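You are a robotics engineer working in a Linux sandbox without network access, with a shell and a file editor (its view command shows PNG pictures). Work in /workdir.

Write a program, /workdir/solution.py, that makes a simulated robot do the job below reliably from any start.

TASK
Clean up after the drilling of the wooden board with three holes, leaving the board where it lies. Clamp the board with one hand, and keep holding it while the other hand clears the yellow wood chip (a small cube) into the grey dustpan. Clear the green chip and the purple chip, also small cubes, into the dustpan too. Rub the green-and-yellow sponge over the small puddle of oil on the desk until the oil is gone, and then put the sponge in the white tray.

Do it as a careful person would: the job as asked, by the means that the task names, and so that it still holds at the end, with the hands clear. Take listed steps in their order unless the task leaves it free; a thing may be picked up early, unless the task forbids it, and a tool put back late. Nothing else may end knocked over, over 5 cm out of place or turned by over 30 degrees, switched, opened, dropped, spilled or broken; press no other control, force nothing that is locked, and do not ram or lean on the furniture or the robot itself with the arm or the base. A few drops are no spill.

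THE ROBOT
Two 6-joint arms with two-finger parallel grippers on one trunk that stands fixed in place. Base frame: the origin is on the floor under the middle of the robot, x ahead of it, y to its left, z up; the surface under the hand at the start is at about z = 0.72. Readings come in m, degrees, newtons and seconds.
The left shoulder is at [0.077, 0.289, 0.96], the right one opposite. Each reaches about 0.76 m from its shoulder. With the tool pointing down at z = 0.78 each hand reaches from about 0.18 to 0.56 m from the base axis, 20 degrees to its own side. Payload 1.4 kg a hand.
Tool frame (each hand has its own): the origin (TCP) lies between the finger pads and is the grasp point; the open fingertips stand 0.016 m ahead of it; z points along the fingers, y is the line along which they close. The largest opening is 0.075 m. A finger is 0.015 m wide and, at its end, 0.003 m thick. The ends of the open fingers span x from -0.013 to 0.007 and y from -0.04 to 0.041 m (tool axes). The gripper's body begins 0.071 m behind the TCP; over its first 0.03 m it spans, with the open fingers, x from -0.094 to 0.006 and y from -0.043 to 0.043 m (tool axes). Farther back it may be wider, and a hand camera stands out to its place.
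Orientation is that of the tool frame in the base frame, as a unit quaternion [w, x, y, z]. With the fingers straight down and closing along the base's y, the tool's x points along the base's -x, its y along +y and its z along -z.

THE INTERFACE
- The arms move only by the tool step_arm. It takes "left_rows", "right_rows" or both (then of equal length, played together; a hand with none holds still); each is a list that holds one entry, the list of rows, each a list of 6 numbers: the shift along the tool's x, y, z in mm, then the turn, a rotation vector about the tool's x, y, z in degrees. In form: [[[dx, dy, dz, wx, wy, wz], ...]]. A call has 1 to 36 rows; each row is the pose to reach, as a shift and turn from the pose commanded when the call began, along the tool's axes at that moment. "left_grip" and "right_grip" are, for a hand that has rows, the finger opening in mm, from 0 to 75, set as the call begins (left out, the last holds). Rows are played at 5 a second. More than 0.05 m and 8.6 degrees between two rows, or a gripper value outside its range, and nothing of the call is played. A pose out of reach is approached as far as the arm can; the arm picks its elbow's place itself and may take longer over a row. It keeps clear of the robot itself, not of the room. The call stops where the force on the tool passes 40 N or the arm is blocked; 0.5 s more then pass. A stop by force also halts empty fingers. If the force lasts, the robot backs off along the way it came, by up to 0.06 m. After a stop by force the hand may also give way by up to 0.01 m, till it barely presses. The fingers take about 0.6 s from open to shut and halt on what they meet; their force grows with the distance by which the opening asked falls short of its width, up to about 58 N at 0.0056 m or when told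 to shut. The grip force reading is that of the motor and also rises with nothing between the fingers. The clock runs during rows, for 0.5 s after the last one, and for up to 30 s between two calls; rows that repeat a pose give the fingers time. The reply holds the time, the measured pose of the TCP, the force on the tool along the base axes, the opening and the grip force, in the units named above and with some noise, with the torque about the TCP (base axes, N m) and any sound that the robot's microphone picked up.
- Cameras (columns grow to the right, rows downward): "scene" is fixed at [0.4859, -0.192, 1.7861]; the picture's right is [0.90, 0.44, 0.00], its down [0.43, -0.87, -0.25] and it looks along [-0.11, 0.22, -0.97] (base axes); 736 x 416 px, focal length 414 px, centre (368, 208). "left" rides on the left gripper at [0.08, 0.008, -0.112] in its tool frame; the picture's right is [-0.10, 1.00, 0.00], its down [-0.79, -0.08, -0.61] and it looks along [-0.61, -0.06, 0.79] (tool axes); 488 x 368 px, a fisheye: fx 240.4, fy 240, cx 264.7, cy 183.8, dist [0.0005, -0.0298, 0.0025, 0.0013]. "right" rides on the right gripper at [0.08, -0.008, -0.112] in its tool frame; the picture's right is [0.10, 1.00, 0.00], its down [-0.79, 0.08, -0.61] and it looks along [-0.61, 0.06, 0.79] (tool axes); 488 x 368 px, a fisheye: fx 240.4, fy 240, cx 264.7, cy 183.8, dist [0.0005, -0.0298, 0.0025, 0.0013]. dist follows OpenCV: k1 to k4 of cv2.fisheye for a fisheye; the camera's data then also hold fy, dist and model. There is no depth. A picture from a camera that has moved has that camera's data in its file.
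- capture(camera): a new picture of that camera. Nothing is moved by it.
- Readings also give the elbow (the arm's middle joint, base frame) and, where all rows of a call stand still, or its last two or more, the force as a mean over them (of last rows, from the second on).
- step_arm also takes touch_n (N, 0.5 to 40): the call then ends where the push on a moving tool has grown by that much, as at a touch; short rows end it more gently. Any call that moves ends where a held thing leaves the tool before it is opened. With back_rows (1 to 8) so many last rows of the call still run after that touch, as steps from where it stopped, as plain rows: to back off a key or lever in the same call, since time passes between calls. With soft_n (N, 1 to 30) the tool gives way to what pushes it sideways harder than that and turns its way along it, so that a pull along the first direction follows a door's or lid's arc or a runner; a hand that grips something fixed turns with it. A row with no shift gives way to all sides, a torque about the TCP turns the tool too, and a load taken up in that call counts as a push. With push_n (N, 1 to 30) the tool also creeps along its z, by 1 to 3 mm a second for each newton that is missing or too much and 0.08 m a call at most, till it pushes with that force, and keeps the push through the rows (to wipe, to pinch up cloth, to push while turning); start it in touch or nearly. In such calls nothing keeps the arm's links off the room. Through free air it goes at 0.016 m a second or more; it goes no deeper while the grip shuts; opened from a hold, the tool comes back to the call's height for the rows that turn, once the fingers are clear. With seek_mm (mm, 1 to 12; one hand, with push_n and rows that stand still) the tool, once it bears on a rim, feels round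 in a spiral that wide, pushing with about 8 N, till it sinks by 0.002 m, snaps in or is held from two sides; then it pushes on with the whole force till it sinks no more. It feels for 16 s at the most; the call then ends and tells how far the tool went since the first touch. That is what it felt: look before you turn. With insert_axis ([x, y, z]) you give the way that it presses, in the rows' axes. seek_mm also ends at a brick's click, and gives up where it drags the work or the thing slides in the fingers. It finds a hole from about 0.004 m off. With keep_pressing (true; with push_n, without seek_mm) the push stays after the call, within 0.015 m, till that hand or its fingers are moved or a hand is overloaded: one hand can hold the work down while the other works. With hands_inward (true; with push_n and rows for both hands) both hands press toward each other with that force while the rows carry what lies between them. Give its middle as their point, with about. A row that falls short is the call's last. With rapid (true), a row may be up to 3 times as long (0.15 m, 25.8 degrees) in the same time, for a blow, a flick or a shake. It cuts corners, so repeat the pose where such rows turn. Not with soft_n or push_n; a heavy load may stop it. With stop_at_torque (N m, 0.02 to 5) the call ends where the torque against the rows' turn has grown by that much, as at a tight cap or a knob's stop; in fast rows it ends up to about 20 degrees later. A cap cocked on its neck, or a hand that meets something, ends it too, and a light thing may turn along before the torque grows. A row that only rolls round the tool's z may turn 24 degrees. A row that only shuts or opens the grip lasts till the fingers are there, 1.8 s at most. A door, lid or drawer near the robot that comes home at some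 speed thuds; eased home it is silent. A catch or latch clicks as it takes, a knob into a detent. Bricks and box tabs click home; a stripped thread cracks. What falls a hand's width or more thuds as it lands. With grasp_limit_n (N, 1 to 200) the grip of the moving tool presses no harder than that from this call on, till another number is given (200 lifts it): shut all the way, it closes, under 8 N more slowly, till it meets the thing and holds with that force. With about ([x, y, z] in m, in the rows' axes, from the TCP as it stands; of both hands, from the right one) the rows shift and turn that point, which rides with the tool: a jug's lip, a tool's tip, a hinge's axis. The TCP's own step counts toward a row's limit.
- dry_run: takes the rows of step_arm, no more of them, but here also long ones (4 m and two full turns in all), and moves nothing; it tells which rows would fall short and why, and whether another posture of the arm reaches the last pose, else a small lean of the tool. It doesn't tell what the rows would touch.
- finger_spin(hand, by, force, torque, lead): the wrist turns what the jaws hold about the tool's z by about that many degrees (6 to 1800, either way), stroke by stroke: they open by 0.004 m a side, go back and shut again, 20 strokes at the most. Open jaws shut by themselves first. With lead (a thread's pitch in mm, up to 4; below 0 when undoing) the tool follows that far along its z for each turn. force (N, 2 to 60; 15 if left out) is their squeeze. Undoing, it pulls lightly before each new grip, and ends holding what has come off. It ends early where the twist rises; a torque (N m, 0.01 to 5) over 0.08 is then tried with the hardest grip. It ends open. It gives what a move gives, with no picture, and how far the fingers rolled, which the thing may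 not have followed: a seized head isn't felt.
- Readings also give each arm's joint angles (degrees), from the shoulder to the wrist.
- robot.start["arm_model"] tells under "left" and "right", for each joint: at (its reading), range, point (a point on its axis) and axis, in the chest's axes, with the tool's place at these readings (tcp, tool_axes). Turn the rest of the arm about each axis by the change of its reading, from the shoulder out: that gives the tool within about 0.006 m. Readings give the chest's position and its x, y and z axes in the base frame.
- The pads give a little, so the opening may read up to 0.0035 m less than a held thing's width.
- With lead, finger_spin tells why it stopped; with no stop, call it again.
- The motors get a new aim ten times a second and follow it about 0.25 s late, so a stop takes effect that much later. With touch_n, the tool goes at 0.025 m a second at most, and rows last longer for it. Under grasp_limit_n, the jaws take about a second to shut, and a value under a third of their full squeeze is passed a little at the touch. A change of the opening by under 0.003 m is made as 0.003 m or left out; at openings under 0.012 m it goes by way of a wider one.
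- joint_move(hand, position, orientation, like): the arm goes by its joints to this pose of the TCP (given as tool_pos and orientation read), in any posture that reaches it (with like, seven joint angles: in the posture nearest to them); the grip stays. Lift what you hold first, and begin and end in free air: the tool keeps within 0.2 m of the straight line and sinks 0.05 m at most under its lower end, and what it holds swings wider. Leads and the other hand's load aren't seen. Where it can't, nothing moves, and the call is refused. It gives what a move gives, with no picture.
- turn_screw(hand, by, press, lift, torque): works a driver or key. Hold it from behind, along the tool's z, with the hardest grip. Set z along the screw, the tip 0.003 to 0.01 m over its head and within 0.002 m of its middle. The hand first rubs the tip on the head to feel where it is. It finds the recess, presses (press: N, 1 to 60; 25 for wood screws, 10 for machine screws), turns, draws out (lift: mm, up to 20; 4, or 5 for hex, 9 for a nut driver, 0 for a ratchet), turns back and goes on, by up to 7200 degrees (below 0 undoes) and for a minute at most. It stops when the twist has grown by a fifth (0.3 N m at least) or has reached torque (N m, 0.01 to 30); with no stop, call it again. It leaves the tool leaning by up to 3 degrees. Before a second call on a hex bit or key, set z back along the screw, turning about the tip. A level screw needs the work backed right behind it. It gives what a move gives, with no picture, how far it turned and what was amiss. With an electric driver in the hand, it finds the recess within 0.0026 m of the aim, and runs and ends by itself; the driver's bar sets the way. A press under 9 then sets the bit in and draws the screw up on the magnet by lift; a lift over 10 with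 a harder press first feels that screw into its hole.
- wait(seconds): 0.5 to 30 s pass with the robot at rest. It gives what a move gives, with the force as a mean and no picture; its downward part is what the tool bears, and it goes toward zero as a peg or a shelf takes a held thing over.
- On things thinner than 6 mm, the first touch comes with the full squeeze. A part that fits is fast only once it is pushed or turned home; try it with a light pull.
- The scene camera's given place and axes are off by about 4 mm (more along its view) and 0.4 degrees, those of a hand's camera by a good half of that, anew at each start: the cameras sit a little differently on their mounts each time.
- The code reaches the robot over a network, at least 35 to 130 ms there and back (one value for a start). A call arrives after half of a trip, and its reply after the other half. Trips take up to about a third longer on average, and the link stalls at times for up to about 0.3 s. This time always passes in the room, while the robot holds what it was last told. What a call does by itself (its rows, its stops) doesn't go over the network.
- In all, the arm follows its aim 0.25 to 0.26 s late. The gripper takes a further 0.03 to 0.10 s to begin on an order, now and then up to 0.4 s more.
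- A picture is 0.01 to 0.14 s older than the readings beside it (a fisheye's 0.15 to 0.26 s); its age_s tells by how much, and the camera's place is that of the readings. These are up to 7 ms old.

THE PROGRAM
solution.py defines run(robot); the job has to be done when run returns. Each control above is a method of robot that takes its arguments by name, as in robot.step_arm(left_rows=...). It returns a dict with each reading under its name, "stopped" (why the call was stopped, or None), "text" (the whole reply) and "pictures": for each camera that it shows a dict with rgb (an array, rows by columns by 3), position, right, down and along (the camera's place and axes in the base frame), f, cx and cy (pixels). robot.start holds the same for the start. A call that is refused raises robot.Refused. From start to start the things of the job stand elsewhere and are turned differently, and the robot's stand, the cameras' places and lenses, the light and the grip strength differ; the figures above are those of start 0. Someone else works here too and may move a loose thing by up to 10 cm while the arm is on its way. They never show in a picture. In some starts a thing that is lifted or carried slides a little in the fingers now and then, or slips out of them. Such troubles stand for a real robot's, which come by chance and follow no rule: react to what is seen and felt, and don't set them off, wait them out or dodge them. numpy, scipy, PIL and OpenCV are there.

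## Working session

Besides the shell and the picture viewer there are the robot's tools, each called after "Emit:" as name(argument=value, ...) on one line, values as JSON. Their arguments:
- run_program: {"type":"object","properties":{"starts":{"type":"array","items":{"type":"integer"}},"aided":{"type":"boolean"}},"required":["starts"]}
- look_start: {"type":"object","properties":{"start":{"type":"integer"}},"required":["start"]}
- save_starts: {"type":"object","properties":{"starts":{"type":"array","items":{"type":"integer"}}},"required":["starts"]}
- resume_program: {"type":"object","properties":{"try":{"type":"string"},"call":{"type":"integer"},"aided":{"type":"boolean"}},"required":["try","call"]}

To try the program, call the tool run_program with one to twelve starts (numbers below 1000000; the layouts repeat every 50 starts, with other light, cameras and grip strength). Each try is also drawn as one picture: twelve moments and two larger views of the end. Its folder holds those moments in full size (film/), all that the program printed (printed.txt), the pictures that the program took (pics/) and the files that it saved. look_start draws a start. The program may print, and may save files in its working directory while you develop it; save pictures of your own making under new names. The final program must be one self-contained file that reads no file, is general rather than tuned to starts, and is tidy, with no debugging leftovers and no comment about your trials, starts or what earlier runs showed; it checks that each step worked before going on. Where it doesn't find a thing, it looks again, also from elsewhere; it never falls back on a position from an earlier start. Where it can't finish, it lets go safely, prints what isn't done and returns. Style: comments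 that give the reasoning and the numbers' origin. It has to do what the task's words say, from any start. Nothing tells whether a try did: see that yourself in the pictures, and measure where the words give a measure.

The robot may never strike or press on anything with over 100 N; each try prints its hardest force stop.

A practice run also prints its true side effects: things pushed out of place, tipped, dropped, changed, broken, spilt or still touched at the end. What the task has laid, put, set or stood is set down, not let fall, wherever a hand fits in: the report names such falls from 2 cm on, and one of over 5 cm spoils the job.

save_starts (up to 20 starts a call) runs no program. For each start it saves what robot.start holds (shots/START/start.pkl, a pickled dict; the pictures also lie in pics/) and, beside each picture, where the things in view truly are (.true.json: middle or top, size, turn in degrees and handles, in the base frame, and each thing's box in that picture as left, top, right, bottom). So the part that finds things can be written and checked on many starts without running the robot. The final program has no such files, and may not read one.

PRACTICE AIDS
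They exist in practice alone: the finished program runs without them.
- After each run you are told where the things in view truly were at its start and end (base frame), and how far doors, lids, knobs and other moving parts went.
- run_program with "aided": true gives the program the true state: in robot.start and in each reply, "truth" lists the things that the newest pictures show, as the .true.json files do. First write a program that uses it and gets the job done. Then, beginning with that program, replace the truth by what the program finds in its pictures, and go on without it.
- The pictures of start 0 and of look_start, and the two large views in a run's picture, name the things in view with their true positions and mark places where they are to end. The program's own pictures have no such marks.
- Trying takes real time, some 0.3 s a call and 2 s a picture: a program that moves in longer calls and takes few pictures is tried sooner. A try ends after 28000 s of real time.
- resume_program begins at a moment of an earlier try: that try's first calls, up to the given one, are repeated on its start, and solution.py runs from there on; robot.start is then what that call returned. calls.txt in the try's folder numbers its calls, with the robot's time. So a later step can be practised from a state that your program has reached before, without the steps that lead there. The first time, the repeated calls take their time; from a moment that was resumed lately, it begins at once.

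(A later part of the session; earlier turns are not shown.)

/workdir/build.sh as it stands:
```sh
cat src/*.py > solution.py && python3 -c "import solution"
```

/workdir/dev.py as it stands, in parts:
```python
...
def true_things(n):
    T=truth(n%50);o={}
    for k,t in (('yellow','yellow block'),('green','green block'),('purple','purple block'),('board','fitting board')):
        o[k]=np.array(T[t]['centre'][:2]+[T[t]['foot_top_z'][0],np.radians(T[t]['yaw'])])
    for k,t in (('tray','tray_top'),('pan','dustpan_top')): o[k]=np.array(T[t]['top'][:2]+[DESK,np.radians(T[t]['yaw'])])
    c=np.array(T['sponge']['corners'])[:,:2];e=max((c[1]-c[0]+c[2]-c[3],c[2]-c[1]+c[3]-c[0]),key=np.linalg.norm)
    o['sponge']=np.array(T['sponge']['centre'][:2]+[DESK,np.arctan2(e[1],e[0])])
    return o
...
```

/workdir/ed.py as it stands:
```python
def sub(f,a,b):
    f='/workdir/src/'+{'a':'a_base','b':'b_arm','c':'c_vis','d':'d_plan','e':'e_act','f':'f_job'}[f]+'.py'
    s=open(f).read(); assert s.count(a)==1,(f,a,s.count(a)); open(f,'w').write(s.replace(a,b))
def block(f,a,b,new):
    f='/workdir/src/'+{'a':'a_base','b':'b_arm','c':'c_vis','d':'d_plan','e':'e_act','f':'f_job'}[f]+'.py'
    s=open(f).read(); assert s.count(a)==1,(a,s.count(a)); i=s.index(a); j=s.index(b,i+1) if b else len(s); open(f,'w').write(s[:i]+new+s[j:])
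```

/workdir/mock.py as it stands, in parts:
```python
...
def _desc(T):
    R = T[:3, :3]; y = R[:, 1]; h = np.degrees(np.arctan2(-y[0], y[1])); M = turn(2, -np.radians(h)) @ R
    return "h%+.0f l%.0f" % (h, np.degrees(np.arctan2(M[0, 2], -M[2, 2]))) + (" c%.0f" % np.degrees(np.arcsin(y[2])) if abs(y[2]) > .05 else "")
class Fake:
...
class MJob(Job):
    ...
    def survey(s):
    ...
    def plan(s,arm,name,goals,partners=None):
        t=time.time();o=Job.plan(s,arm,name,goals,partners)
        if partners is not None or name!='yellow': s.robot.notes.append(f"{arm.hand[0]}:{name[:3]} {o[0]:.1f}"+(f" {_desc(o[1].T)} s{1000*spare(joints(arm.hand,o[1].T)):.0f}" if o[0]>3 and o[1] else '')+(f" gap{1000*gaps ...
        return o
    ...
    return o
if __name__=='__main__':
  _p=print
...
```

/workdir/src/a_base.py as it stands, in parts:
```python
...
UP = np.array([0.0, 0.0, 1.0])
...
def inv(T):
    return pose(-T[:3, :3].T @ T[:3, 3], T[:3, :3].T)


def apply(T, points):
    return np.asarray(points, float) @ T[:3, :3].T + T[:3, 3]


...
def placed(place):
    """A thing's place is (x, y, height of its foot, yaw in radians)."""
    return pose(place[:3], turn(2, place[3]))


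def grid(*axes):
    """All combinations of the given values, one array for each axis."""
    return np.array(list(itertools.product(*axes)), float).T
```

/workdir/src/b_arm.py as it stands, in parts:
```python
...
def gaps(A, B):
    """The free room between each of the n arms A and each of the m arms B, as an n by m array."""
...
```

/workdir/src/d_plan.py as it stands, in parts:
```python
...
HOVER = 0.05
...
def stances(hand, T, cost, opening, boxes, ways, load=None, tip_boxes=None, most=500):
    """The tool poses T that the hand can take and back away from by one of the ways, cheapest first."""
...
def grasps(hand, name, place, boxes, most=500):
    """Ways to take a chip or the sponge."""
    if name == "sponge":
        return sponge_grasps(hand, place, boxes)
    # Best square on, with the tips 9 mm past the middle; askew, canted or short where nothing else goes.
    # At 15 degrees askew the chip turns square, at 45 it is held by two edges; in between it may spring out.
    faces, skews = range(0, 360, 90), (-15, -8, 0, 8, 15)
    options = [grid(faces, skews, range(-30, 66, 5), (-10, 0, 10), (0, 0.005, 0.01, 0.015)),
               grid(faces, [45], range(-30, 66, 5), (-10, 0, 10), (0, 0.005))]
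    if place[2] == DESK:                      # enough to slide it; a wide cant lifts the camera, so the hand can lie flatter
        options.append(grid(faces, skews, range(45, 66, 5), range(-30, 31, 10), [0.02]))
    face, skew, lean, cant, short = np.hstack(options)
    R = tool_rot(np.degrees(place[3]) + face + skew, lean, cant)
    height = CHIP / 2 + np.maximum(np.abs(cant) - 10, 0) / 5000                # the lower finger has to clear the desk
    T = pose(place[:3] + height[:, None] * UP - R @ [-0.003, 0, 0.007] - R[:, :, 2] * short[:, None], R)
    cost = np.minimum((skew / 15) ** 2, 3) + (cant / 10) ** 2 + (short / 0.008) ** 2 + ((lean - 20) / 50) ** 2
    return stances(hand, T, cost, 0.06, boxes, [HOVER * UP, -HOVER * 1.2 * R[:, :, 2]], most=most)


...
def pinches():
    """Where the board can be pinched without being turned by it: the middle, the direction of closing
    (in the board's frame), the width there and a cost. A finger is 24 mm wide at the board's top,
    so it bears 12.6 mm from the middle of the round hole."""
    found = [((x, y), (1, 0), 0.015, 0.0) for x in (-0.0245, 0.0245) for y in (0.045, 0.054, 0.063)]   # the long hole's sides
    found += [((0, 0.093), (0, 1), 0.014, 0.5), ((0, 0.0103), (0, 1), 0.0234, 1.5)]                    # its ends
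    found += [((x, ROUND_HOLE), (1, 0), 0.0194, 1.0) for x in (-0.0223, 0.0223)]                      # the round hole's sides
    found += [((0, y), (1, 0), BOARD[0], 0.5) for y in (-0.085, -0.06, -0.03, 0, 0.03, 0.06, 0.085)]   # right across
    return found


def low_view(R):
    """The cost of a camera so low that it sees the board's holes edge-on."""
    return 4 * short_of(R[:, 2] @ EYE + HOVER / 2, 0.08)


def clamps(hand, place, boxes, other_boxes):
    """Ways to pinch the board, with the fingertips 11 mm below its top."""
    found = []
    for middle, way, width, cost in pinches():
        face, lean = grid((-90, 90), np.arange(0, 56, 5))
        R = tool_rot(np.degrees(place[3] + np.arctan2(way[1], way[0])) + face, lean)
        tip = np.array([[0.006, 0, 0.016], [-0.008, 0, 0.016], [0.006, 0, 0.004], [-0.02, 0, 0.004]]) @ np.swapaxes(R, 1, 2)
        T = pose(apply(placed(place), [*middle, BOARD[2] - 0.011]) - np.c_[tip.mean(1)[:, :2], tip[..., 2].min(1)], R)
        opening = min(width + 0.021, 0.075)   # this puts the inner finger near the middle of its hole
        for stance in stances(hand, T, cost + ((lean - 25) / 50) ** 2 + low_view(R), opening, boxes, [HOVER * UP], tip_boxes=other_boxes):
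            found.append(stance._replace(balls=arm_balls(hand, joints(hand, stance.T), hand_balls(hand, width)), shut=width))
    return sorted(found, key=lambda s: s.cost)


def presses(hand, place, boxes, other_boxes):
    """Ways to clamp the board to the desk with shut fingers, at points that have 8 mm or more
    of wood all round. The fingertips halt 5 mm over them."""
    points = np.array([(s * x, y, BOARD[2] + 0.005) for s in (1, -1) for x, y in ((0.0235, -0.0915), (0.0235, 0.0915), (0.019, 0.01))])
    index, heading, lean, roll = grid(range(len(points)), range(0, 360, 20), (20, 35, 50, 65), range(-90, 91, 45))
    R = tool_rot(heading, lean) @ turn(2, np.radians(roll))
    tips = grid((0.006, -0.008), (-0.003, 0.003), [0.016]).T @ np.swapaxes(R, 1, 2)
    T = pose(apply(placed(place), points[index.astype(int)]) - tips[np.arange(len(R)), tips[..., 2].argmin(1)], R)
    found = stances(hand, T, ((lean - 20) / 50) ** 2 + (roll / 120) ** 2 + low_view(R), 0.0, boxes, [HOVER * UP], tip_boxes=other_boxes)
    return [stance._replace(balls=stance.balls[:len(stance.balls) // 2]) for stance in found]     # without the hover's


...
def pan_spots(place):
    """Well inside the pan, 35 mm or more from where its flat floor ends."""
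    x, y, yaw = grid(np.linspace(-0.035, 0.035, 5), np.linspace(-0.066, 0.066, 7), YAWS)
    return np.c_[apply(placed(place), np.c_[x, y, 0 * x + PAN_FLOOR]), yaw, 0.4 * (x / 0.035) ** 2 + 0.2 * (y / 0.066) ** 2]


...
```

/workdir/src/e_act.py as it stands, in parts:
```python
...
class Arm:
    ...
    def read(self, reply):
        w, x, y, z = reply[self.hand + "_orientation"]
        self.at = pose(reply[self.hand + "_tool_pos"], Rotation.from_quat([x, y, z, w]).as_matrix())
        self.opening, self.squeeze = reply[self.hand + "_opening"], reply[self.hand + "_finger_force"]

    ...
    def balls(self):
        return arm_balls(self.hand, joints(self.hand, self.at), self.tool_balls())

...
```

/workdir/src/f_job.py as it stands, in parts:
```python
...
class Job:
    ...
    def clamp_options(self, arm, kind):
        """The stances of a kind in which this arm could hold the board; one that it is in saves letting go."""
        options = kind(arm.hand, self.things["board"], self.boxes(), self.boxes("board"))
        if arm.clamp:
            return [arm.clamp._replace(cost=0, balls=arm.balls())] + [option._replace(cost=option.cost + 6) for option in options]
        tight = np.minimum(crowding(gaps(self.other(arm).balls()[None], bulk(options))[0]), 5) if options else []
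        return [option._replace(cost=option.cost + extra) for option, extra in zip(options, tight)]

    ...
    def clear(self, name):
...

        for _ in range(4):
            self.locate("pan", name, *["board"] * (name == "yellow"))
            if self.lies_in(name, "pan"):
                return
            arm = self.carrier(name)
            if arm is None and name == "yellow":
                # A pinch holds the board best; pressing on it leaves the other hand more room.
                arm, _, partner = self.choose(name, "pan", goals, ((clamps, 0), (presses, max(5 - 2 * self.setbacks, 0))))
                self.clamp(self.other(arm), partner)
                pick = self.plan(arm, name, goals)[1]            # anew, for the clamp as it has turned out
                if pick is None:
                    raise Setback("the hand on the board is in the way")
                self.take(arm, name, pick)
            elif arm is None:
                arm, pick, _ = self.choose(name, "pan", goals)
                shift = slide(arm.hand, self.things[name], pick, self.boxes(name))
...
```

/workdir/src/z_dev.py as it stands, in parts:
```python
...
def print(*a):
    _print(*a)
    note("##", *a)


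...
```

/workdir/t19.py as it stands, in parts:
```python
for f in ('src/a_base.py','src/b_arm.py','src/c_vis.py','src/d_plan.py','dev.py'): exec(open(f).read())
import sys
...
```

```bash
cd /workdir && export OMP_NUM_THREADS=1 OPENBLAS_NUM_THREADS=1 && cat > t50.py <<'E'
import sys,inspect
src=open('mock.py').read().split("if __name__")[0]; exec(src)
D=open('src/d_plan.py').read()
def fn(name,subs):
    i=D.index('def '+name+'(');j=D.index('\n\n\n',i);s=D[i:j]
    for a,b in subs: assert a in s,a; s=s.replace(a,b)
    exec(s,globals())
V={'base':([],[],[]),
 'lean':([],[('np.arange(0, 56, 5)','np.arange(-45, 66, 5)')],[]),
 'end':([('(-0.085, -0.06, -0.03, 0, 0.03, 0.06, 0.085)','(-0.095,-0.085, -0.06, -0.03, 0, 0.03, 0.06, 0.085,0.095)'),('(0.045, 0.054, 0.063)','(0.036,0.045, 0.054, 0.063,0.072)')],[],[]),
 'open':([],[],[('cost, 0.06, boxes','cost, 0.048, boxes')]),
 'skew':([],[('face, lean = grid((-90, 90), np.arange(0, 56, 5))','face, lean = grid((-90, 90,-98,-82,82,98), np.arange(0, 56, 5))')],[]),
}
V['all']=tuple(sum((V[k][i] for k in ('lean','end','open')),[]) for i in range(3))
print('   ',list(V),'swap')
for n in map(int,sys.argv[1:]):
    r=Fake(n);r.notes=[];j=MJob(r);j.truth=true_things(n);j.b0=np.vstack([a.balls() for a in j.arms]);j.survey()
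    out=[]
    L,Rr=j.arms
    for k,(a,b,c) in V.items():
        fn('pinches',a);fn('clamps',b);fn('grasps',c)
        o=Job.plan(j,L,'yellow',lambda arm,shut:[pan_spots(j.things['pan'])],j.clamp_options(Rr,clamps))
        out.append('%5.1f'%o[0]+(' g%2.0f'%(1000*gaps(o[1].balls[None],o[2].balls[None])[0,0]) if o[1] else '    '))
    d=(_desc(o[1].T)+' / '+_desc(o[2].T)+str(apply(inv(placed(j.things['board'])),o[2].T[:3,3]).round(3)[:2])) if o[1] else ''
    s=Job.plan(j,Rr,'yellow',lambda arm,shut:[pan_spots(j.things['pan'])],j.clamp_options(L,clamps))
    print('%2d'%n,' '.join(out),'%5.1f'%s[0],d,flush=True)
E
(python t50.py 2 3 4 6 7 12 18 20 22 25 27 > v/m1.txt & python t50.py 28 30 31 33 35 36 37 39 40 44 48 > v/m2.txt; wait); cat v/m1.txt; tail -n +2 v/m2.txt
```

```text
    ['base', 'lean', 'end', 'open', 'skew', 'all'] swap
 2   8.5 g18   8.5 g18   9.5 g23   9.0 g19   7.0 g26   9.0 g19   inf h+2 l60 / h+62 l25[0.024 0.055]
 3   inf       inf       inf       inf       inf       inf       inf 
 4  10.1 g18   7.0 g39  10.1 g18  10.1 g18   6.9 g18   6.8 g41   inf h-36 l55 / h-81 l-35[0.002 0.01 ]
 6  11.5 g20  11.5 g20  11.5 g20  10.0 g18   9.1 g25  10.0 g18   inf h-47 l60 c10 / h+73 l10[0.025 0.048]
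 7   8.6 g29   6.9 g39   8.6 g29   8.8 g28   6.7 g21   6.7 g40   inf h-23 l55 / h-83 l-25[0.001 0.01 ]
12  13.5 g26  13.5 g26  13.5 g26  13.5 g26  12.8 g26  13.5 g26   inf h-84 l60 / h+36 l55[-0.01   0.093]
18  10.1 g30   9.4 g32  10.1 g30  10.3 g24   6.8 g22   8.9 g36   inf h-27 l55 / h-80 l-20[-0.    0.01]
20   8.4 g18   8.4 g18   7.6 g20  11.2 g19   5.9 g23   8.2 g17   inf h-25 l55 / h+35 l25[0.024 0.064]
22  13.4 g41  12.4 g52  12.9 g40  13.1 g44  13.2 g43  12.2 g53   inf h-40 l65 / h-77 l-15[0.001 0.093]
25   inf       inf       inf       inf       8.7 g18   inf       inf 
27   inf       inf       inf       inf       9.3 g17   inf       inf 
28   inf       inf       inf       inf       inf       inf       inf 
30   inf       inf       inf       inf       inf       inf       inf 
31  10.2 g20  10.2 g20  10.2 g20  10.6 g18   7.2 g19  10.6 g18   inf h-79 l60 / h+11 l30[0.024 0.046]
33   8.2 g32   8.2 g32   8.2 g32   8.4 g31   7.8 g36   8.4 g31   inf h-55 l60 / h+72 l45[0.01 0.01]
35   inf       inf       inf       inf       8.6 g24   inf       inf 
36   7.6 g30   7.5 g44   7.6 g30   7.7 g29   6.3 g23   7.5 g45   inf h-38 l55 / h-91 l-35[0.002 0.01 ]
37   6.7 g39   5.4 g49   5.9 g40   6.7 g50   6.4 g36   5.4 g49   inf h-39 l60 / h-84 l-25[-0.001  0.093]
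39   inf       inf       inf       inf       inf       inf       inf 
40  12.1 g28  12.1 g28  12.1 g28  11.0 g29  11.0 g32  11.0 g29   inf h-119 l25 c10 / h+8 l55[-0.01   0.093]
44   inf       inf       inf       inf       inf       inf       inf 
48   7.7 g22   5.9 g40   6.8 g17   8.1 g23   5.3 g28   5.8 g41   inf h-44 l55 / h-89 l-35[0.002 0.01 ]
```

```bash
cd /workdir && export OMP_NUM_THREADS=1 OPENBLAS_NUM_THREADS=1 && cat > e1.py <<'E'
from ed import *
sub('f','(presses, max(5 - 2 * self.setbacks, 0))','(presses, max(9 - 4 * self.setbacks, 0))')
sub('d','''((lean - 20) / 50) ** 2 + (roll / 120) ** 2 + low_view(R), 0.0, boxes, [HOVER * UP], tip_boxes=other_boxes)
''','''cost, 0.0, boxes, [HOVER * UP], tip_boxes=other_boxes)
''')
sub('d','''    found = stances(hand, T, cost, 0.0''','''    cost = ((lean - 20) / 50) ** 2 + 2 * (roll != 0) + low_view(R)            # not rolled, both fingertips bear
    found = stances(hand, T, cost, 0.0''')
E
python e1.py && sed -i 's/(f" gap{1000\*gaps(o\[1\].balls\[None\],o\[2\].balls\[None\])\[0,0\]:.0f}"/(f" gap{1000*gaps(o[1].balls[None],o[2].balls[None])[0,0]:.0f} [{_desc(o[2].T)}]"/' mock.py && (python mock.py 3 4 6 12 18 22 25 27 > v/m1.txt & python mock.py 28 30 31 35 39 40 44 > v/m2.txt; wait); cat v/m1.txt v/m2.txt | sed 's/| l:gre.*\(ok\|Not\)/... \1/' | cut -c1-220
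```

```text
3 l:yel inf | l:yel 5.2 h-29 l50 s80 gap36 [h-10 l0 c50] | PRESS ... ok ['purple'] 11s
4 l:yel 10.1 h-36 l55 s285 gap18 [h+99 l45] ... ok  3s
6 l:yel 11.5 h-47 l60 c10 s63 gap20 [h+73 l10] ... ok  7s
12 l:yel 13.5 h-84 l60 s23 gap26 [h+36 l55] | l:yel 6.3 h-84 l60 s23 gap55 [h+130 l-0 c-50] ... ok  9s
18 l:yel 10.1 h-27 l60 s188 gap30 [h+100 l40] ... ok  2s
22 l:yel 13.4 h-40 l65 s10 gap41 [h+103 l45] | l:yel 11.9 h-40 l65 s10 gap44 [h+60 l35] ... ok ['sponge'] 3s
25 l:yel inf | l:yel 7.1 h-31 l60 s32 gap28 [h+40 l35] | PRESS ... ok ['purple', 'sponge'] 7s
27 l:yel inf | l:yel 4.3 h-46 l45 s86 gap46 [h+27 l45 c33] | PRESS ... ok  4s
28 l:yel inf | l:yel 4.9 h-57 l50 s118 gap38 [h-30 l0 c50] | PRESS ... ok  9s
30 l:yel inf | l:yel 4.9 h-43 l45 s42 gap37 [h-10 l0 c50] | PRESS ... ok ['purple', 'sponge'] 10s
31 l:yel 10.2 h-79 l60 s56 gap20 [h+11 l30] ... ok  2s
35 l:yel inf | l:yel 4.8 h-42 l45 s72 gap37 [h-10 l0 c50] | PRESS ... ok  10s
39 l:yel inf | l:yel 4.7 h-42 l45 s91 gap37 [h-10 l0 c50] | PRESS ... ok  7s
40 l:yel 12.1 h-112 l30 c10 s33 gap28 [h+8 l55] ... ok  3s
44 l:yel inf | l:yel 4.8 h-55 l40 s84 gap35 [h-10 l0 c50] | PRESS ... ok  7s
```

```bash
cd /workdir && cat > e1.py <<'E'
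from ed import *
sub('d','''    cost = ((lean - 20) / 50) ** 2 + 2 * (roll != 0) + low_view(R)            # not rolled, both fingertips bear
''','''    cost = ((lean - 20) / 50) ** 2 + (roll / 120) ** 2 + low_view(R)
''')
E
python e1.py && sh build.sh && cp -r src old/src_029
```

```text
(no output)
```

Emit:
run_program(starts=[304,306,312,318,381,340,307,383,386,348,370])

```text
start 304: the program ran to its end; ended at 206 s after 116 calls; force stops 0; side effects: none; picture: runs/030_start304/film.png
truly, at the start (base frame, m): fitting board middle [0.481, 0.057, 0.733], turned -81.0 degrees; yellow block middle [0.412, 0.046, 0.761], turned -36.0 degrees; dustpan top [0.548, 0.325, 0.725], turned 179.0 degrees; green block middle [0.269, 0.084, 0.735], turned -35.0 degrees; purple block middle [0.647, 0.106, 0.735], turned -110.0 degrees; sponge middle [0.542, -0.134, 0.736]; tray top [0.283, -0.216, 0.724], turned 84.0 degrees; sorting tray middle [0.283, -0.216, 0.736], turned 84.0 degrees; dustpan middle [0.586, 0.324, 0.752], turned 179.0 degrees; eraser middle [0.7, 0.0, 0.726], turned 180.0 degrees
truly, at the end (base frame, m): fitting board middle [0.483, 0.055, 0.733], turned -79.0 degrees; yellow block middle [0.547, 0.321, 0.739], turned 76.0 degrees; dustpan top [0.548, 0.325, 0.725], turned 179.0 degrees; green block middle [0.546, 0.39, 0.739], turned 148.0 degrees; purple block middle [0.544, 0.263, 0.739], turned -89.0 degrees; sponge middle [0.288, -0.208, 0.74]; tray top [0.283, -0.216, 0.724], turned 84.0 degrees; USB cable middle [0.261, 0.71, 0.722]; sorting tray middle [0.283, -0.216, 0.736], turned 84.0 degrees; dustpan middle [0.586, 0.324, 0.752], turned 179.0 degrees; ream of paper middle [0.57, 0.62, 0.746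], turned 170.0 degrees
truly, parts that move: top black filing cabinet drawer slides from 0 (shut) to 415 (open) mm: 0 at the start, 0 to 0 on the way, 0 at the end; pedestal top drawer slides from 0 (shut) to 400 (open) mm: 0 at the start, 0 to 0 on the way, 0 at the end
The job is done.

start 306: the program ran to its end; ended at 888 s after 480 calls; force stops 0; side effects: none; picture: runs/030_start306/film.png
truly, at the start (base frame, m): fitting board middle [0.484, -0.173, 0.733], turned -17.0 degrees; yellow block middle [0.463, -0.24, 0.761], turned 28.0 degrees; dustpan top [0.515, 0.22, 0.725], turned -175.0 degrees; green block middle [0.45, 0.034, 0.735], turned 125.0 degrees; purple block middle [0.556, 0.041, 0.735], turned 91.0 degrees; sponge middle [0.487, -0.327, 0.736]; tray top [0.332, -0.264, 0.724], turned 77.0 degrees; sorting tray middle [0.332, -0.264, 0.736], turned 77.0 degrees; dustpan middle [0.553, 0.224, 0.752], turned -175.0 degrees
truly, at the end (base frame, m): fitting board middle [0.488, -0.174, 0.733], turned -18.0 degrees; yellow block middle [0.519, 0.221, 0.739], turned 89.0 degrees; dustpan top [0.516, 0.22, 0.725], turned -175.0 degrees; green block middle [0.51, 0.291, 0.739], turned 180.0 degrees; purple block middle [0.529, 0.16, 0.739], turned 12.0 degrees; sponge middle [0.541, -0.015, 0.767]; tray top [0.332, -0.264, 0.724], turned 77.0 degrees; sorting tray middle [0.332, -0.264, 0.736], turned 77.0 degrees; USB cable middle [0.311, 0.66, 0.722]; USB cable connector middle [0.316, 0.67, 0.723], turned 0.0 degrees; dustpan middle [0.553, 0.223, 0.752], turned -175.0 degrees; ream of paper middle [0.62, 0.57, 0.746], turned 170.0 degrees
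truly, parts that move: top black filing cabinet drawer slides from 0 (shut) to 415 (open) mm: 0 at the start, 0 to 0 on the way, 0 at the end; pedestal top drawer slides from 0 (shut) to 400 (open) mm: 0 at the start, 0 to 0 on the way, 0 at the end
Setback: as the left hand sees the yellow, it can't get there this way
Setback: the left hand doesn't see the sponge
Setback: the left hand doesn't see the sponge
Setback: the left hand doesn't see the sponge
Setback: the left hand doesn't see the sponge
Setback: the left hand doesn't see the sponge
Setback: the left hand doesn't see the sponge
Setback: the left hand doesn't see the sponge
Setback: the left hand doesn't see the sponge
Setback: the left hand doesn't see the sponge
Setback: the left hand doesn't see the sponge
Setback: the left hand doesn't see the sponge
Setback: the left hand doesn't see the sponge
Setback: the left hand doesn't see the sponge
Setback: the left hand doesn't see the sponge
Setback: the left hand doesn't see the sponge
Setback: the left hand doesn't see the sponge
Setback: no hand has a way to take the sponge to the tray
Setback: no hand has a way to take the sponge to the tray
Setback: no hand has a way to take the sponge to the tray
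Setback: no hand has a way to take the sponge to the tray
Setback: no hand has a way to take the sponge to the tray
Setback: no hand has a way to take the sponge to the tray
Setback: no hand has a way to take the sponge to the tray
Setback: no hand has a way to take the sponge to the tray
Setback: no hand has a way to take the sponge to the tray
Setback: no hand has a way to take the sponge to the tray
Setback: no hand has a way to take the sponge to the tray
Setback: no hand has a way to take the sponge to the tray
Setback: no hand has a way to take the sponge to the tray
Setback: no hand has a way to take the sponge to the tray
Setback: no hand has a way to take the sponge to the tray
Setback: no hand has a way to take the sponge to the tray
Not done: the oil isn't wiped up; the sponge isn't in the tray.

start 312: the program ran to its end; ended at 202 s after 114 calls; force stops 0; side effects: none; picture: runs/030_start312/film.png
truly, at the start (base frame, m): fitting board middle [0.53, -0.043, 0.733], turned 36.0 degrees; yellow block middle [0.571, -0.1, 0.761], turned 81.0 degrees; dustpan top [0.497, 0.214, 0.725], turned 4.0 degrees; green block middle [0.346, -0.001, 0.735], turned -101.0 degrees; purple block middle [0.659, -0.031, 0.735], turned 13.0 degrees; sponge middle [0.534, -0.309, 0.736]; tray top [0.365, -0.254, 0.724], turned -89.0 degrees; sorting tray middle [0.365, -0.254, 0.736], turned -89.0 degrees; dustpan middle [0.459, 0.211, 0.752], turned 4.0 degrees
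truly, at the end (base frame, m): fitting board middle [0.53, -0.042, 0.733], turned 36.0 degrees; yellow block middle [0.503, 0.214, 0.739], turned 164.0 degrees; dustpan top [0.499, 0.213, 0.725], turned 4.0 degrees; green block middle [0.495, 0.272, 0.739], turned 1.0 degrees; purple block middle [0.505, 0.144, 0.739], turned 75.0 degrees; sponge middle [0.368, -0.256, 0.74]; tray top [0.365, -0.254, 0.724], turned -89.0 degrees; USB cable middle [0.311, 0.66, 0.722]; USB cable connector middle [0.316, 0.67, 0.723], turned 0.0 degrees; sorting tray middle [0.365, -0.254, 0.736], turned -89.0 degrees; USB cable connector middle [0.257, 0.718, 0.723], turned 180.0 degrees; dustpan middle [0.461, 0.211, 0.752], turned 4.0 degrees; ream of paper middle [0.62, 0.57, 0.746], turned 170.0 degrees
The job is done.

start 318: the program ran to its end; ended at 222 s after 126 calls; force stops 0; side effects: none; picture: runs/030_start318/film.png
truly, at the start (base frame, m): fitting board middle [0.539, -0.042, 0.733], turned -80.0 degrees; yellow block middle [0.47, -0.055, 0.761], turned -35.0 degrees; dustpan top [0.444, 0.281, 0.725], turned 4.0 degrees; green block middle [0.451, 0.071, 0.735], turned -122.0 degrees; purple block middle [0.679, 0.173, 0.735], turned 82.0 degrees; sponge middle [0.573, -0.185, 0.736]; tray top [0.332, -0.19, 0.724], turned -26.0 degrees; sorting tray middle [0.332, -0.19, 0.736], turned -26.0 degrees; dustpan middle [0.406, 0.279, 0.752], turned 4.0 degrees
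truly, at the end (base frame, m): fitting board middle [0.539, -0.042, 0.733], turned -80.0 degrees; yellow block middle [0.461, 0.283, 0.739], turned -31.0 degrees; dustpan top [0.452, 0.281, 0.725], turned 3.0 degrees; green block middle [0.453, 0.352, 0.739], turned 180.0 degrees; purple block middle [0.451, 0.219, 0.739], turned 149.0 degrees; sponge middle [0.316, -0.187, 0.74]; tray top [0.332, -0.19, 0.724], turned -26.0 degrees; USB cable middle [0.311, 0.71, 0.722]; dustpan middle [0.414, 0.279, 0.752], turned 3.0 degrees; USB cable connector middle [0.316, 0.72, 0.723], turned 0.0 degrees; sorting tray middle [0.332, -0.19, 0.736], turned -26.0 degrees; USB cable connector middle [0.257, 0.768, 0.723], turned 180.0 degrees; ream of paper middle [0.62, 0.62, 0.746], turned 170.0 degrees
Setback: the board has been moved
The job is done.

start 381: the program ran to its end; ended at 207 s after 112 calls; force stops 0; side effects: none; picture: runs/030_start381/film.png
truly, at the start (base frame, m): fitting board middle [0.583, -0.143, 0.733], turned -79.0 degrees; yellow block middle [0.514, -0.157, 0.761], turned -34.0 degrees; dustpan top [0.547, 0.227, 0.725], turned -165.0 degrees; green block middle [0.346, -0.003, 0.735], turned -7.0 degrees; purple block middle [0.599, -0.035, 0.735], turned 79.0 degrees; sponge middle [0.548, -0.273, 0.736]; tray top [0.393, -0.274, 0.724], turned -103.0 degrees; sorting tray middle [0.393, -0.274, 0.736], turned -103.0 degrees; dustpan middle [0.584, 0.237, 0.752], turned -165.0 degrees
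truly, at the end (base frame, m): fitting board middle [0.584, -0.145, 0.733], turned -79.0 degrees; yellow block middle [0.543, 0.221, 0.739], turned 75.0 degrees; dustpan top [0.548, 0.227, 0.725], turned -165.0 degrees; green block middle [0.553, 0.271, 0.739], turned -89.0 degrees; purple block middle [0.56, 0.168, 0.739], turned 16.0 degrees; sponge middle [0.394, -0.266, 0.74]; tray top [0.393, -0.274, 0.724], turned -103.0 degrees; USB cable middle [0.361, 0.66, 0.722]; sorting tray middle [0.393, -0.274, 0.736], turned -103.0 degrees; USB cable connector middle [0.366, 0.669, 0.723], turned 0.0 degrees; USB cable connector middle [0.307, 0.718, 0.723], turned 180.0 degrees; dustpan middle [0.584, 0.237, 0.752], turned -165.0 degrees
truly, parts that move: pedestal top drawer slides from 0 (shut) to 400 (open) mm: 0 at the start, 0 to 0 on the way, 0 at the end; top black filing cabinet drawer slides from 0 (shut) to 415 (open) mm: 0 at the start, 0 to 0 on the way, 0 at the end
The job is done.

start 340: the program ran to its end; ended at 212 s after 119 calls; force stops 0; side effects: none; picture: runs/030_start340/film.png
truly, at the start (base frame, m): fitting board middle [0.471, -0.018, 0.733], turned 8.0 degrees; yellow block middle [0.48, -0.088, 0.761], turned 53.0 degrees; dustpan top [0.441, 0.281, 0.725], turned -164.0 degrees; green block middle [0.34, 0.051, 0.735], turned -62.0 degrees; purple block middle [0.625, 0.033, 0.735], turned -176.0 degrees; sponge middle [0.608, -0.088, 0.736]; tray top [0.325, -0.248, 0.724], turned -30.0 degrees; sorting tray middle [0.325, -0.248, 0.736], turned -30.0 degrees; dustpan middle [0.478, 0.291, 0.752], turned -164.0 degrees
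truly, at the end (base frame, m): fitting board middle [0.471, -0.018, 0.733], turned 8.0 degrees; yellow block middle [0.446, 0.29, 0.739], turned 30.0 degrees; dustpan top [0.441, 0.28, 0.725], turned -164.0 degrees; green block middle [0.468, 0.249, 0.739], turned 1.0 degrees; purple block middle [0.425, 0.35, 0.739], turned 105.0 degrees; sponge middle [0.345, -0.251, 0.74]; tray top [0.326, -0.248, 0.724], turned -30.0 degrees; sorting tray middle [0.326, -0.248, 0.736], turned -30.0 degrees; dustpan middle [0.478, 0.291, 0.752], turned -164.0 degrees; USB cable middle [0.311, 0.71, 0.722]; USB cable connector middle [0.316, 0.72, 0.723], turned 0.0 degrees; ream of paper middle [0.62, 0.62, 0.746], turned 170.0 degrees
truly, parts that move: top black filing cabinet drawer slides from 0 (shut) to 415 (open) mm: 0 at the start, 0 to 0 on the way, 0 at the end
The job is done.

start 307: the program ran to its end; ended at 225 s after 124 calls; force stops 0; side effects: none; picture: runs/030_start307/film.png
truly, at the start (base frame, m): fitting board middle [0.539, -0.066, 0.733], turned -83.0 degrees; yellow block middle [0.47, -0.075, 0.761], turned -38.0 degrees; dustpan top [0.584, 0.24, 0.725], turned 6.0 degrees; green block middle [0.328, 0.049, 0.735], turned 131.0 degrees; purple block middle [0.58, 0.057, 0.735], turned 134.0 degrees; sponge middle [0.576, -0.23, 0.736]; tray top [0.342, -0.24, 0.724], turned -25.0 degrees; sorting tray middle [0.342, -0.24, 0.736], turned -25.0 degrees; dustpan middle [0.547, 0.236, 0.752], turned 6.0 degrees
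truly, at the end (base frame, m): fitting board middle [0.539, -0.068, 0.733], turned -80.0 degrees; yellow block middle [0.583, 0.243, 0.739], turned -17.0 degrees; dustpan top [0.585, 0.24, 0.725], turned 6.0 degrees; green block middle [0.576, 0.309, 0.739], turned -151.0 degrees; purple block middle [0.591, 0.17, 0.739], turned 135.0 degrees; sponge middle [0.353, -0.241, 0.74]; tray top [0.342, -0.24, 0.724], turned -25.0 degrees; USB cable middle [0.311, 0.66, 0.722]; USB cable connector middle [0.316, 0.67, 0.723], turned 0.0 degrees; sorting tray middle [0.342, -0.24, 0.736], turned -25.0 degrees; USB cable connector middle [0.257, 0.718, 0.723], turned 180.0 degrees; ream of paper middle [0.62, 0.57, 0.746], turned 170.0 degrees
Setback: as the right hand sees the board, it can't get there this way
The job is done.

start 383: the program ran to its end; ended at 207 s after 116 calls; force stops 0; side effects: none; picture: runs/030_start383/film.png
truly, at the start (base frame, m): fitting board middle [0.59, -0.022, 0.733], turned -108.0 degrees; yellow block middle [0.523, -0.001, 0.761], turned -63.0 degrees; dustpan top [0.632, 0.324, 0.725], turned 180.0 degrees; green block middle [0.34, 0.034, 0.735], turned 71.0 degrees; purple block middle [0.714, 0.146, 0.735], turned 25.0 degrees; sponge middle [0.594, -0.212, 0.736]; tray top [0.38, -0.261, 0.724], turned 16.0 degrees; sorting tray middle [0.38, -0.261, 0.736], turned 16.0 degrees; dustpan middle [0.67, 0.323, 0.752], turned 180.0 degrees
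truly, at the end (base frame, m): fitting board middle [0.593, -0.023, 0.733], turned -108.0 degrees; yellow block middle [0.637, 0.324, 0.739], turned -16.0 degrees; dustpan top [0.633, 0.324, 0.725], turned 180.0 degrees; green block middle [0.631, 0.258, 0.739], turned 75.0 degrees; purple block middle [0.631, 0.389, 0.739], turned -2.0 degrees; sponge middle [0.389, -0.264, 0.74]; tray top [0.38, -0.261, 0.724], turned 16.0 degrees; sorting tray middle [0.38, -0.261, 0.736], turned 16.0 degrees; USB cable middle [0.361, 0.71, 0.722]; USB cable connector middle [0.366, 0.719, 0.723], turned 0.0 degrees; USB cable connector middle [0.307, 0.768, 0.723], turned 180.0 degrees
truly, parts that move: top black filing cabinet drawer slides from 0 (shut) to 415 (open) mm: 0 at the start, 0 to 0 on the way, 0 at the end
The job is done.

start 386: the program ran to its end; ended at 219 s after 120 calls; force stops 0; side effects: none; picture: runs/030_start386/film.png
truly, at the start (base frame, m): fitting board middle [0.513, -0.011, 0.733], turned -91.0 degrees; yellow block middle [0.443, -0.01, 0.761], turned -46.0 degrees; dustpan top [0.624, 0.22, 0.725], turned -177.0 degrees; green block middle [0.42, 0.086, 0.735], turned 141.0 degrees; purple block middle [0.647, -0.006, 0.735], turned -34.0 degrees; sponge middle [0.614, -0.168, 0.736]; tray top [0.329, -0.291, 0.724], turned 173.0 degrees; sorting tray middle [0.329, -0.291, 0.736], turned 173.0 degrees; dustpan middle [0.662, 0.222, 0.752], turned -177.0 degrees
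truly, at the end (base frame, m): fitting board middle [0.513, -0.015, 0.733], turned -89.0 degrees; yellow block middle [0.619, 0.219, 0.739], turned -16.0 degrees; dustpan top [0.624, 0.22, 0.725], turned -177.0 degrees; green block middle [0.601, 0.279, 0.739], turned 90.0 degrees; purple block middle [0.631, 0.147, 0.739], turned 0.0 degrees; sponge middle [0.332, -0.298, 0.74]; tray top [0.329, -0.291, 0.724], turned 173.0 degrees; sorting tray middle [0.329, -0.291, 0.736], turned 173.0 degrees; USB cable middle [0.311, 0.66, 0.722]; USB cable connector middle [0.316, 0.67, 0.723], turned 0.0 degrees; USB cable connector middle [0.257, 0.718, 0.723], turned 180.0 degrees; ream of paper middle [0.62, 0.57, 0.746], turned 170.0 degrees
truly, parts that move: top black filing cabinet drawer slides from 0 (shut) to 415 (open) mm: 0 at the start, 0 to 0 on the way, 0 at the end
The job is done.

start 348: the program ran to its end; ended at 204 s after 120 calls; force stops 0; side effects: none; picture: runs/030_start348/film.png
truly, at the start (base frame, m): fitting board middle [0.529, -0.102, 0.733], turned -89.0 degrees; yellow block middle [0.459, -0.103, 0.761], turned -44.0 degrees; dustpan top [0.454, 0.268, 0.725], turned -5.0 degrees; green block middle [0.3, 0.022, 0.735], turned -32.0 degrees; purple block middle [0.579, -0.01, 0.735], turned 176.0 degrees; sponge middle [0.512, -0.318, 0.736]; tray top [0.324, -0.253, 0.724], turned -60.0 degrees; sorting tray middle [0.324, -0.253, 0.736], turned -60.0 degrees; dustpan middle [0.416, 0.271, 0.752], turned -5.0 degrees
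truly, at the end (base frame, m): fitting board middle [0.528, -0.105, 0.733], turned -89.0 degrees; yellow block middle [0.461, 0.262, 0.739], turned 30.0 degrees; dustpan top [0.455, 0.269, 0.725], turned -5.0 degrees; green block middle [0.45, 0.311, 0.739], turned 60.0 degrees; purple block middle [0.449, 0.201, 0.739], turned -103.0 degrees; sponge middle [0.325, -0.255, 0.74]; tray top [0.324, -0.253, 0.724], turned -60.0 degrees; USB cable middle [0.311, 0.66, 0.722]; sorting tray middle [0.324, -0.253, 0.736], turned -60.0 degrees; USB cable connector middle [0.316, 0.67, 0.723], turned 0.0 degrees; dustpan middle [0.418, 0.272, 0.752], turned -5.0 degrees; ream of paper middle [0.62, 0.57, 0.746], turned 170.0 degrees
truly, parts that move: top black filing cabinet drawer slides from 0 (shut) to 415 (open) mm: 0 at the start, 0 to 0 on the way, 0 at the end
The job is done.

start 370: the program ran to its end; ended at 261 s after 143 calls; force stops 0; side effects: none; picture: runs/030_start370/film.png
truly, at the start (base frame, m): fitting board middle [0.502, -0.045, 0.733], turned -55.0 degrees; yellow block middle [0.445, -0.085, 0.761], turned -10.0 degrees; dustpan top [0.448, 0.221, 0.725], turned -9.0 degrees; green block middle [0.22, -0.003, 0.735], turned 80.0 degrees; purple block middle [0.652, 0.013, 0.735], turned -176.0 degrees; sponge middle [0.437, -0.269, 0.736]; tray top [0.285, -0.275, 0.724], turned 130.0 degrees; sorting tray middle [0.285, -0.275, 0.736], turned 130.0 degrees; dustpan middle [0.411, 0.227, 0.752], turned -9.0 degrees; eraser middle [0.7, -0.05, 0.726], turned 180.0 degrees
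truly, at the end (base frame, m): fitting board middle [0.501, -0.044, 0.733], turned -54.0 degrees; yellow block middle [0.455, 0.221, 0.739], turned 107.0 degrees; dustpan top [0.449, 0.22, 0.725], turned -9.0 degrees; green block middle [0.45, 0.154, 0.739], turned 163.0 degrees; purple block middle [0.46, 0.295, 0.739], turned 88.0 degrees; sponge middle [0.281, -0.272, 0.74]; tray top [0.285, -0.275, 0.724], turned 130.0 degrees; sorting tray middle [0.285, -0.275, 0.736], turned 130.0 degrees; USB cable middle [0.261, 0.66, 0.722]; dustpan middle [0.412, 0.226, 0.752], turned -9.0 degrees; ream of paper middle [0.57, 0.57, 0.746], turned 170.0 degrees
Setback: the hand on the board is in the way
Setback: the left hand doesn't see the green
The job is done.
```

```bash
cd /workdir && grep -n "sponge" runs/030_start306/log.txt | grep -v survey | head -14 | cut -c1-200; N=$(grep -n "plan right sponge" runs/030_start306/log.txt | head -1 | cut -d: -f1); sed -n "$((N-1)),$((N+42))p" runs/030_start306/log.txt | cut -c1-250
```

```text
128:plan right sponge 5.5 0.1s pick 4.0 [ 0.47  -0.343  0.744] h+45 l35 c0 partner 0.0 [0.271 0.469 0.981] h+20 l0 c-0 gap 526
129:plan left sponge inf 0.0s None None
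132:sight sponge [-15.   -9.6   0. ] -0.8 dz -2.8 tilt [1.5 2.7] share 0.89
136:sight sponge [-0.8 -1.5  0. ] -0.2 dz 0.3 tilt [-0.1  0.3] share 0.91
140:arrived sponge
143:put right sponge
152:sight sponge NONE None
160:sight sponge NONE None
163:sight sponge NONE None
166:sight sponge NONE None
169:sight sponge NONE None
173:sight sponge NONE 0.3919301155422415
177:plan right sponge inf 0.0s None None
178:plan left sponge 16.6 0.1s pick 4.0 [0.458 0.228 0.749] h+0 l35 c0 partner 0.0 [ 0.269 -0.47   0.978] h-20 l-0 c1 gap 504
survey boa(0.501 -0.176 0.720 343) pan(0.525 0.218 0.720 185) tra(0.345 -0.266 0.720 78) spo(0.501 -0.327 0.720 -0) yel(0.529 0.221 0.725 3) gre(0.521 0.289 0.725 -1) pur(0.540 0.159 0.725 -77) unseen set() oil [ 0.36260768 -0.08152922] clutter 1
plan right sponge 5.5 0.1s pick 4.0 [ 0.47  -0.343  0.744] h+45 l35 c0 partner 0.0 [0.271 0.469 0.981] h+20 l0 c-0 gap 526
plan left sponge inf 0.0s None None
  [101] 201.4 r n14 at [ 0.466 -0.343  0.792] e [-3.3  0.2 -1. ] 0.5 F [-0. -1.  2.] o 74.9 g 0.0  
  [102] capture right
sight sponge [-15.   -9.6   0. ] -0.8 dz -2.8 tilt [1.5 2.7] share 0.89
  [103] 202.8 r n2 at [ 0.453 -0.352  0.797] e [-1.2  0.2  0.3] 0.4 F [ 5.  0. -2.] o 74.9 g 0.0  
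  [104] 204.3 r n3 at [ 0.455 -0.352  0.771] e [0.8 0.5 0. ] 0.1 F [-0.  1.  2.] o 74.9 g 0.0  
  [105] capture right
sight sponge [-0.8 -1.5  0. ] -0.2 dz 0.3 tilt [-0.1  0.3] share 0.91
  [106] 205.9 r n3 at [ 0.452 -0.35   0.749] e [-1.3  3.8  3.1] 1.0 F [ 2. -0.  2.] o 74.9 g 0.3  
  [107] 206.9 r n1 at [ 0.45  -0.351  0.743] e [-3.1  2.7 -2.8] 0.8 F [-2.  0.  4.] o 74.9 g 0.0  
  [108] 207.9 r n1 at [ 0.454 -0.356  0.745] e [ 1.1 -2.1 -1.4] 1.0 F [1. 1. 0.] o 74.9 g 0.0  
arrived sponge
  [110] 212.2 r n1 at [ 0.458 -0.359  0.746]  F [-0.  2.  0.] o 21.4 g 13.2 ['grasp_limit_n'] 
  [111] 214.1 r n5 at [ 0.453 -0.354  0.793] e [-0.3 -0.5 -3.5] 0.9 F [ 0.  1. -2.] o 21.4 g 12.8  
put right sponge
  [112] 218.4 r n17 at [ 0.551 -0.027  0.814] e [-0.3  2.2  0.3] 0.5 F [-8. -4.  0.] o 21.4 g 13.2  
  [113] 220.2 r n5 at [ 0.553 -0.03   0.767] e [ 1.5 -0.2  3.8] 0.1 F [0. 0. 2.] o 21.4 g 12.8  
  [114] 221.2 r n1 at [ 0.549 -0.031  0.761] e [-2.1 -1.1 -2.4] 0.4 F [-1.  1.  0.] o 21.4 g 12.9  
  [115] 225.2 r n17 at [ 0.553 -0.028  0.746]  F [-1. -3.  5.] o 21.4 g 12.8 ['push_n'] 
  [117] 228.0 r n1 at [ 0.553 -0.028  0.748]  F [-1. -0.  0.] o 74.9 g 0.1 ['grasp_limit_n'] 
  [118] 230.0 r n6 at [ 0.548 -0.033  0.796] e [ -3.7  -3.1 -17.9] 1.1 F [ 1.  0. -2.] o 74.9 g 0.0  
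  [119] 231.2 r n2 at [ 0.552 -0.03   0.816] e [ 0.8 -0.7  2.5] 0.4 F [-1. -1. -3.] o 74.9 g 0.2  
  [120] capture right
sight sponge NONE None
  [122] 238.5 r n28 at [ 0.273 -0.472  0.979] e [ 2.9 -2.3 -1. ] 0.5 F [ 3. -2.  1.] o 74.9 g 0.0  
  [123] capture scene
survey boa(0.488 -0.185 0.720 343) pan(0.512 0.209 0.720 185) tra(0.332 -0.275 0.720 78) yel(0.517 0.212 0.725 3) gre(0.508 0.280 0.725 -1) pur(0.527 0.150 0.725 -77) spo(0.557 -0.009 0.720 30) unseen {'sponge'} oil [ 0.34991292 -0.09046332] clutter 
  [124] capture scene
survey boa(0.488 -0.185 0.720 343) pan(0.512 0.209 0.720 185) tra(0.332 -0.275 0.720 78) yel(0.517 0.212 0.725 4) gre(0.508 0.280 0.725 -0) pur(0.527 0.150 0.725 -77) unseen {'sponge'} oil [ 0.34991292 -0.09046332] clutter 5
  [125] 243.4 l n18 at [0.301 0.102 0.879] e [ 0.7  2.2 -1.4] 0.5 F [-0.  1.  2.] o 50.4 g 0.0  
  [126] capture left
sight sponge NONE None
  [127] 246.1 l n9 at [0.299 0.3   0.882] e [-1.4 -0.1  2.1] 0.6 F [ 4. -1.  0.] o 50.4 g 0.1  
  [128] capture left
sight sponge NONE None
  [129] 248.5 l n7 at [0.44  0.302 0.879] e [ 0.4  2.  -0.7] 0.4 F [-6. -0. -0.] o 50.4 g 0.1  
  [130] capture left
sight sponge NONE None
  [131] 251.2 l n9 at [0.442 0.098 0.881] e [ 1.6 -2.4  1.2] 0.2 F [-7.  2. -1.] o 50.4 g 0.2  
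  [132] capture left
sight sponge NONE None
  [133] 256.4 l n21 at [0.265 0.471 0.981] e [-4.6  0.9  1.1] 0.7 F [4. 2. 3.] o 50.4 g 0.0  
```

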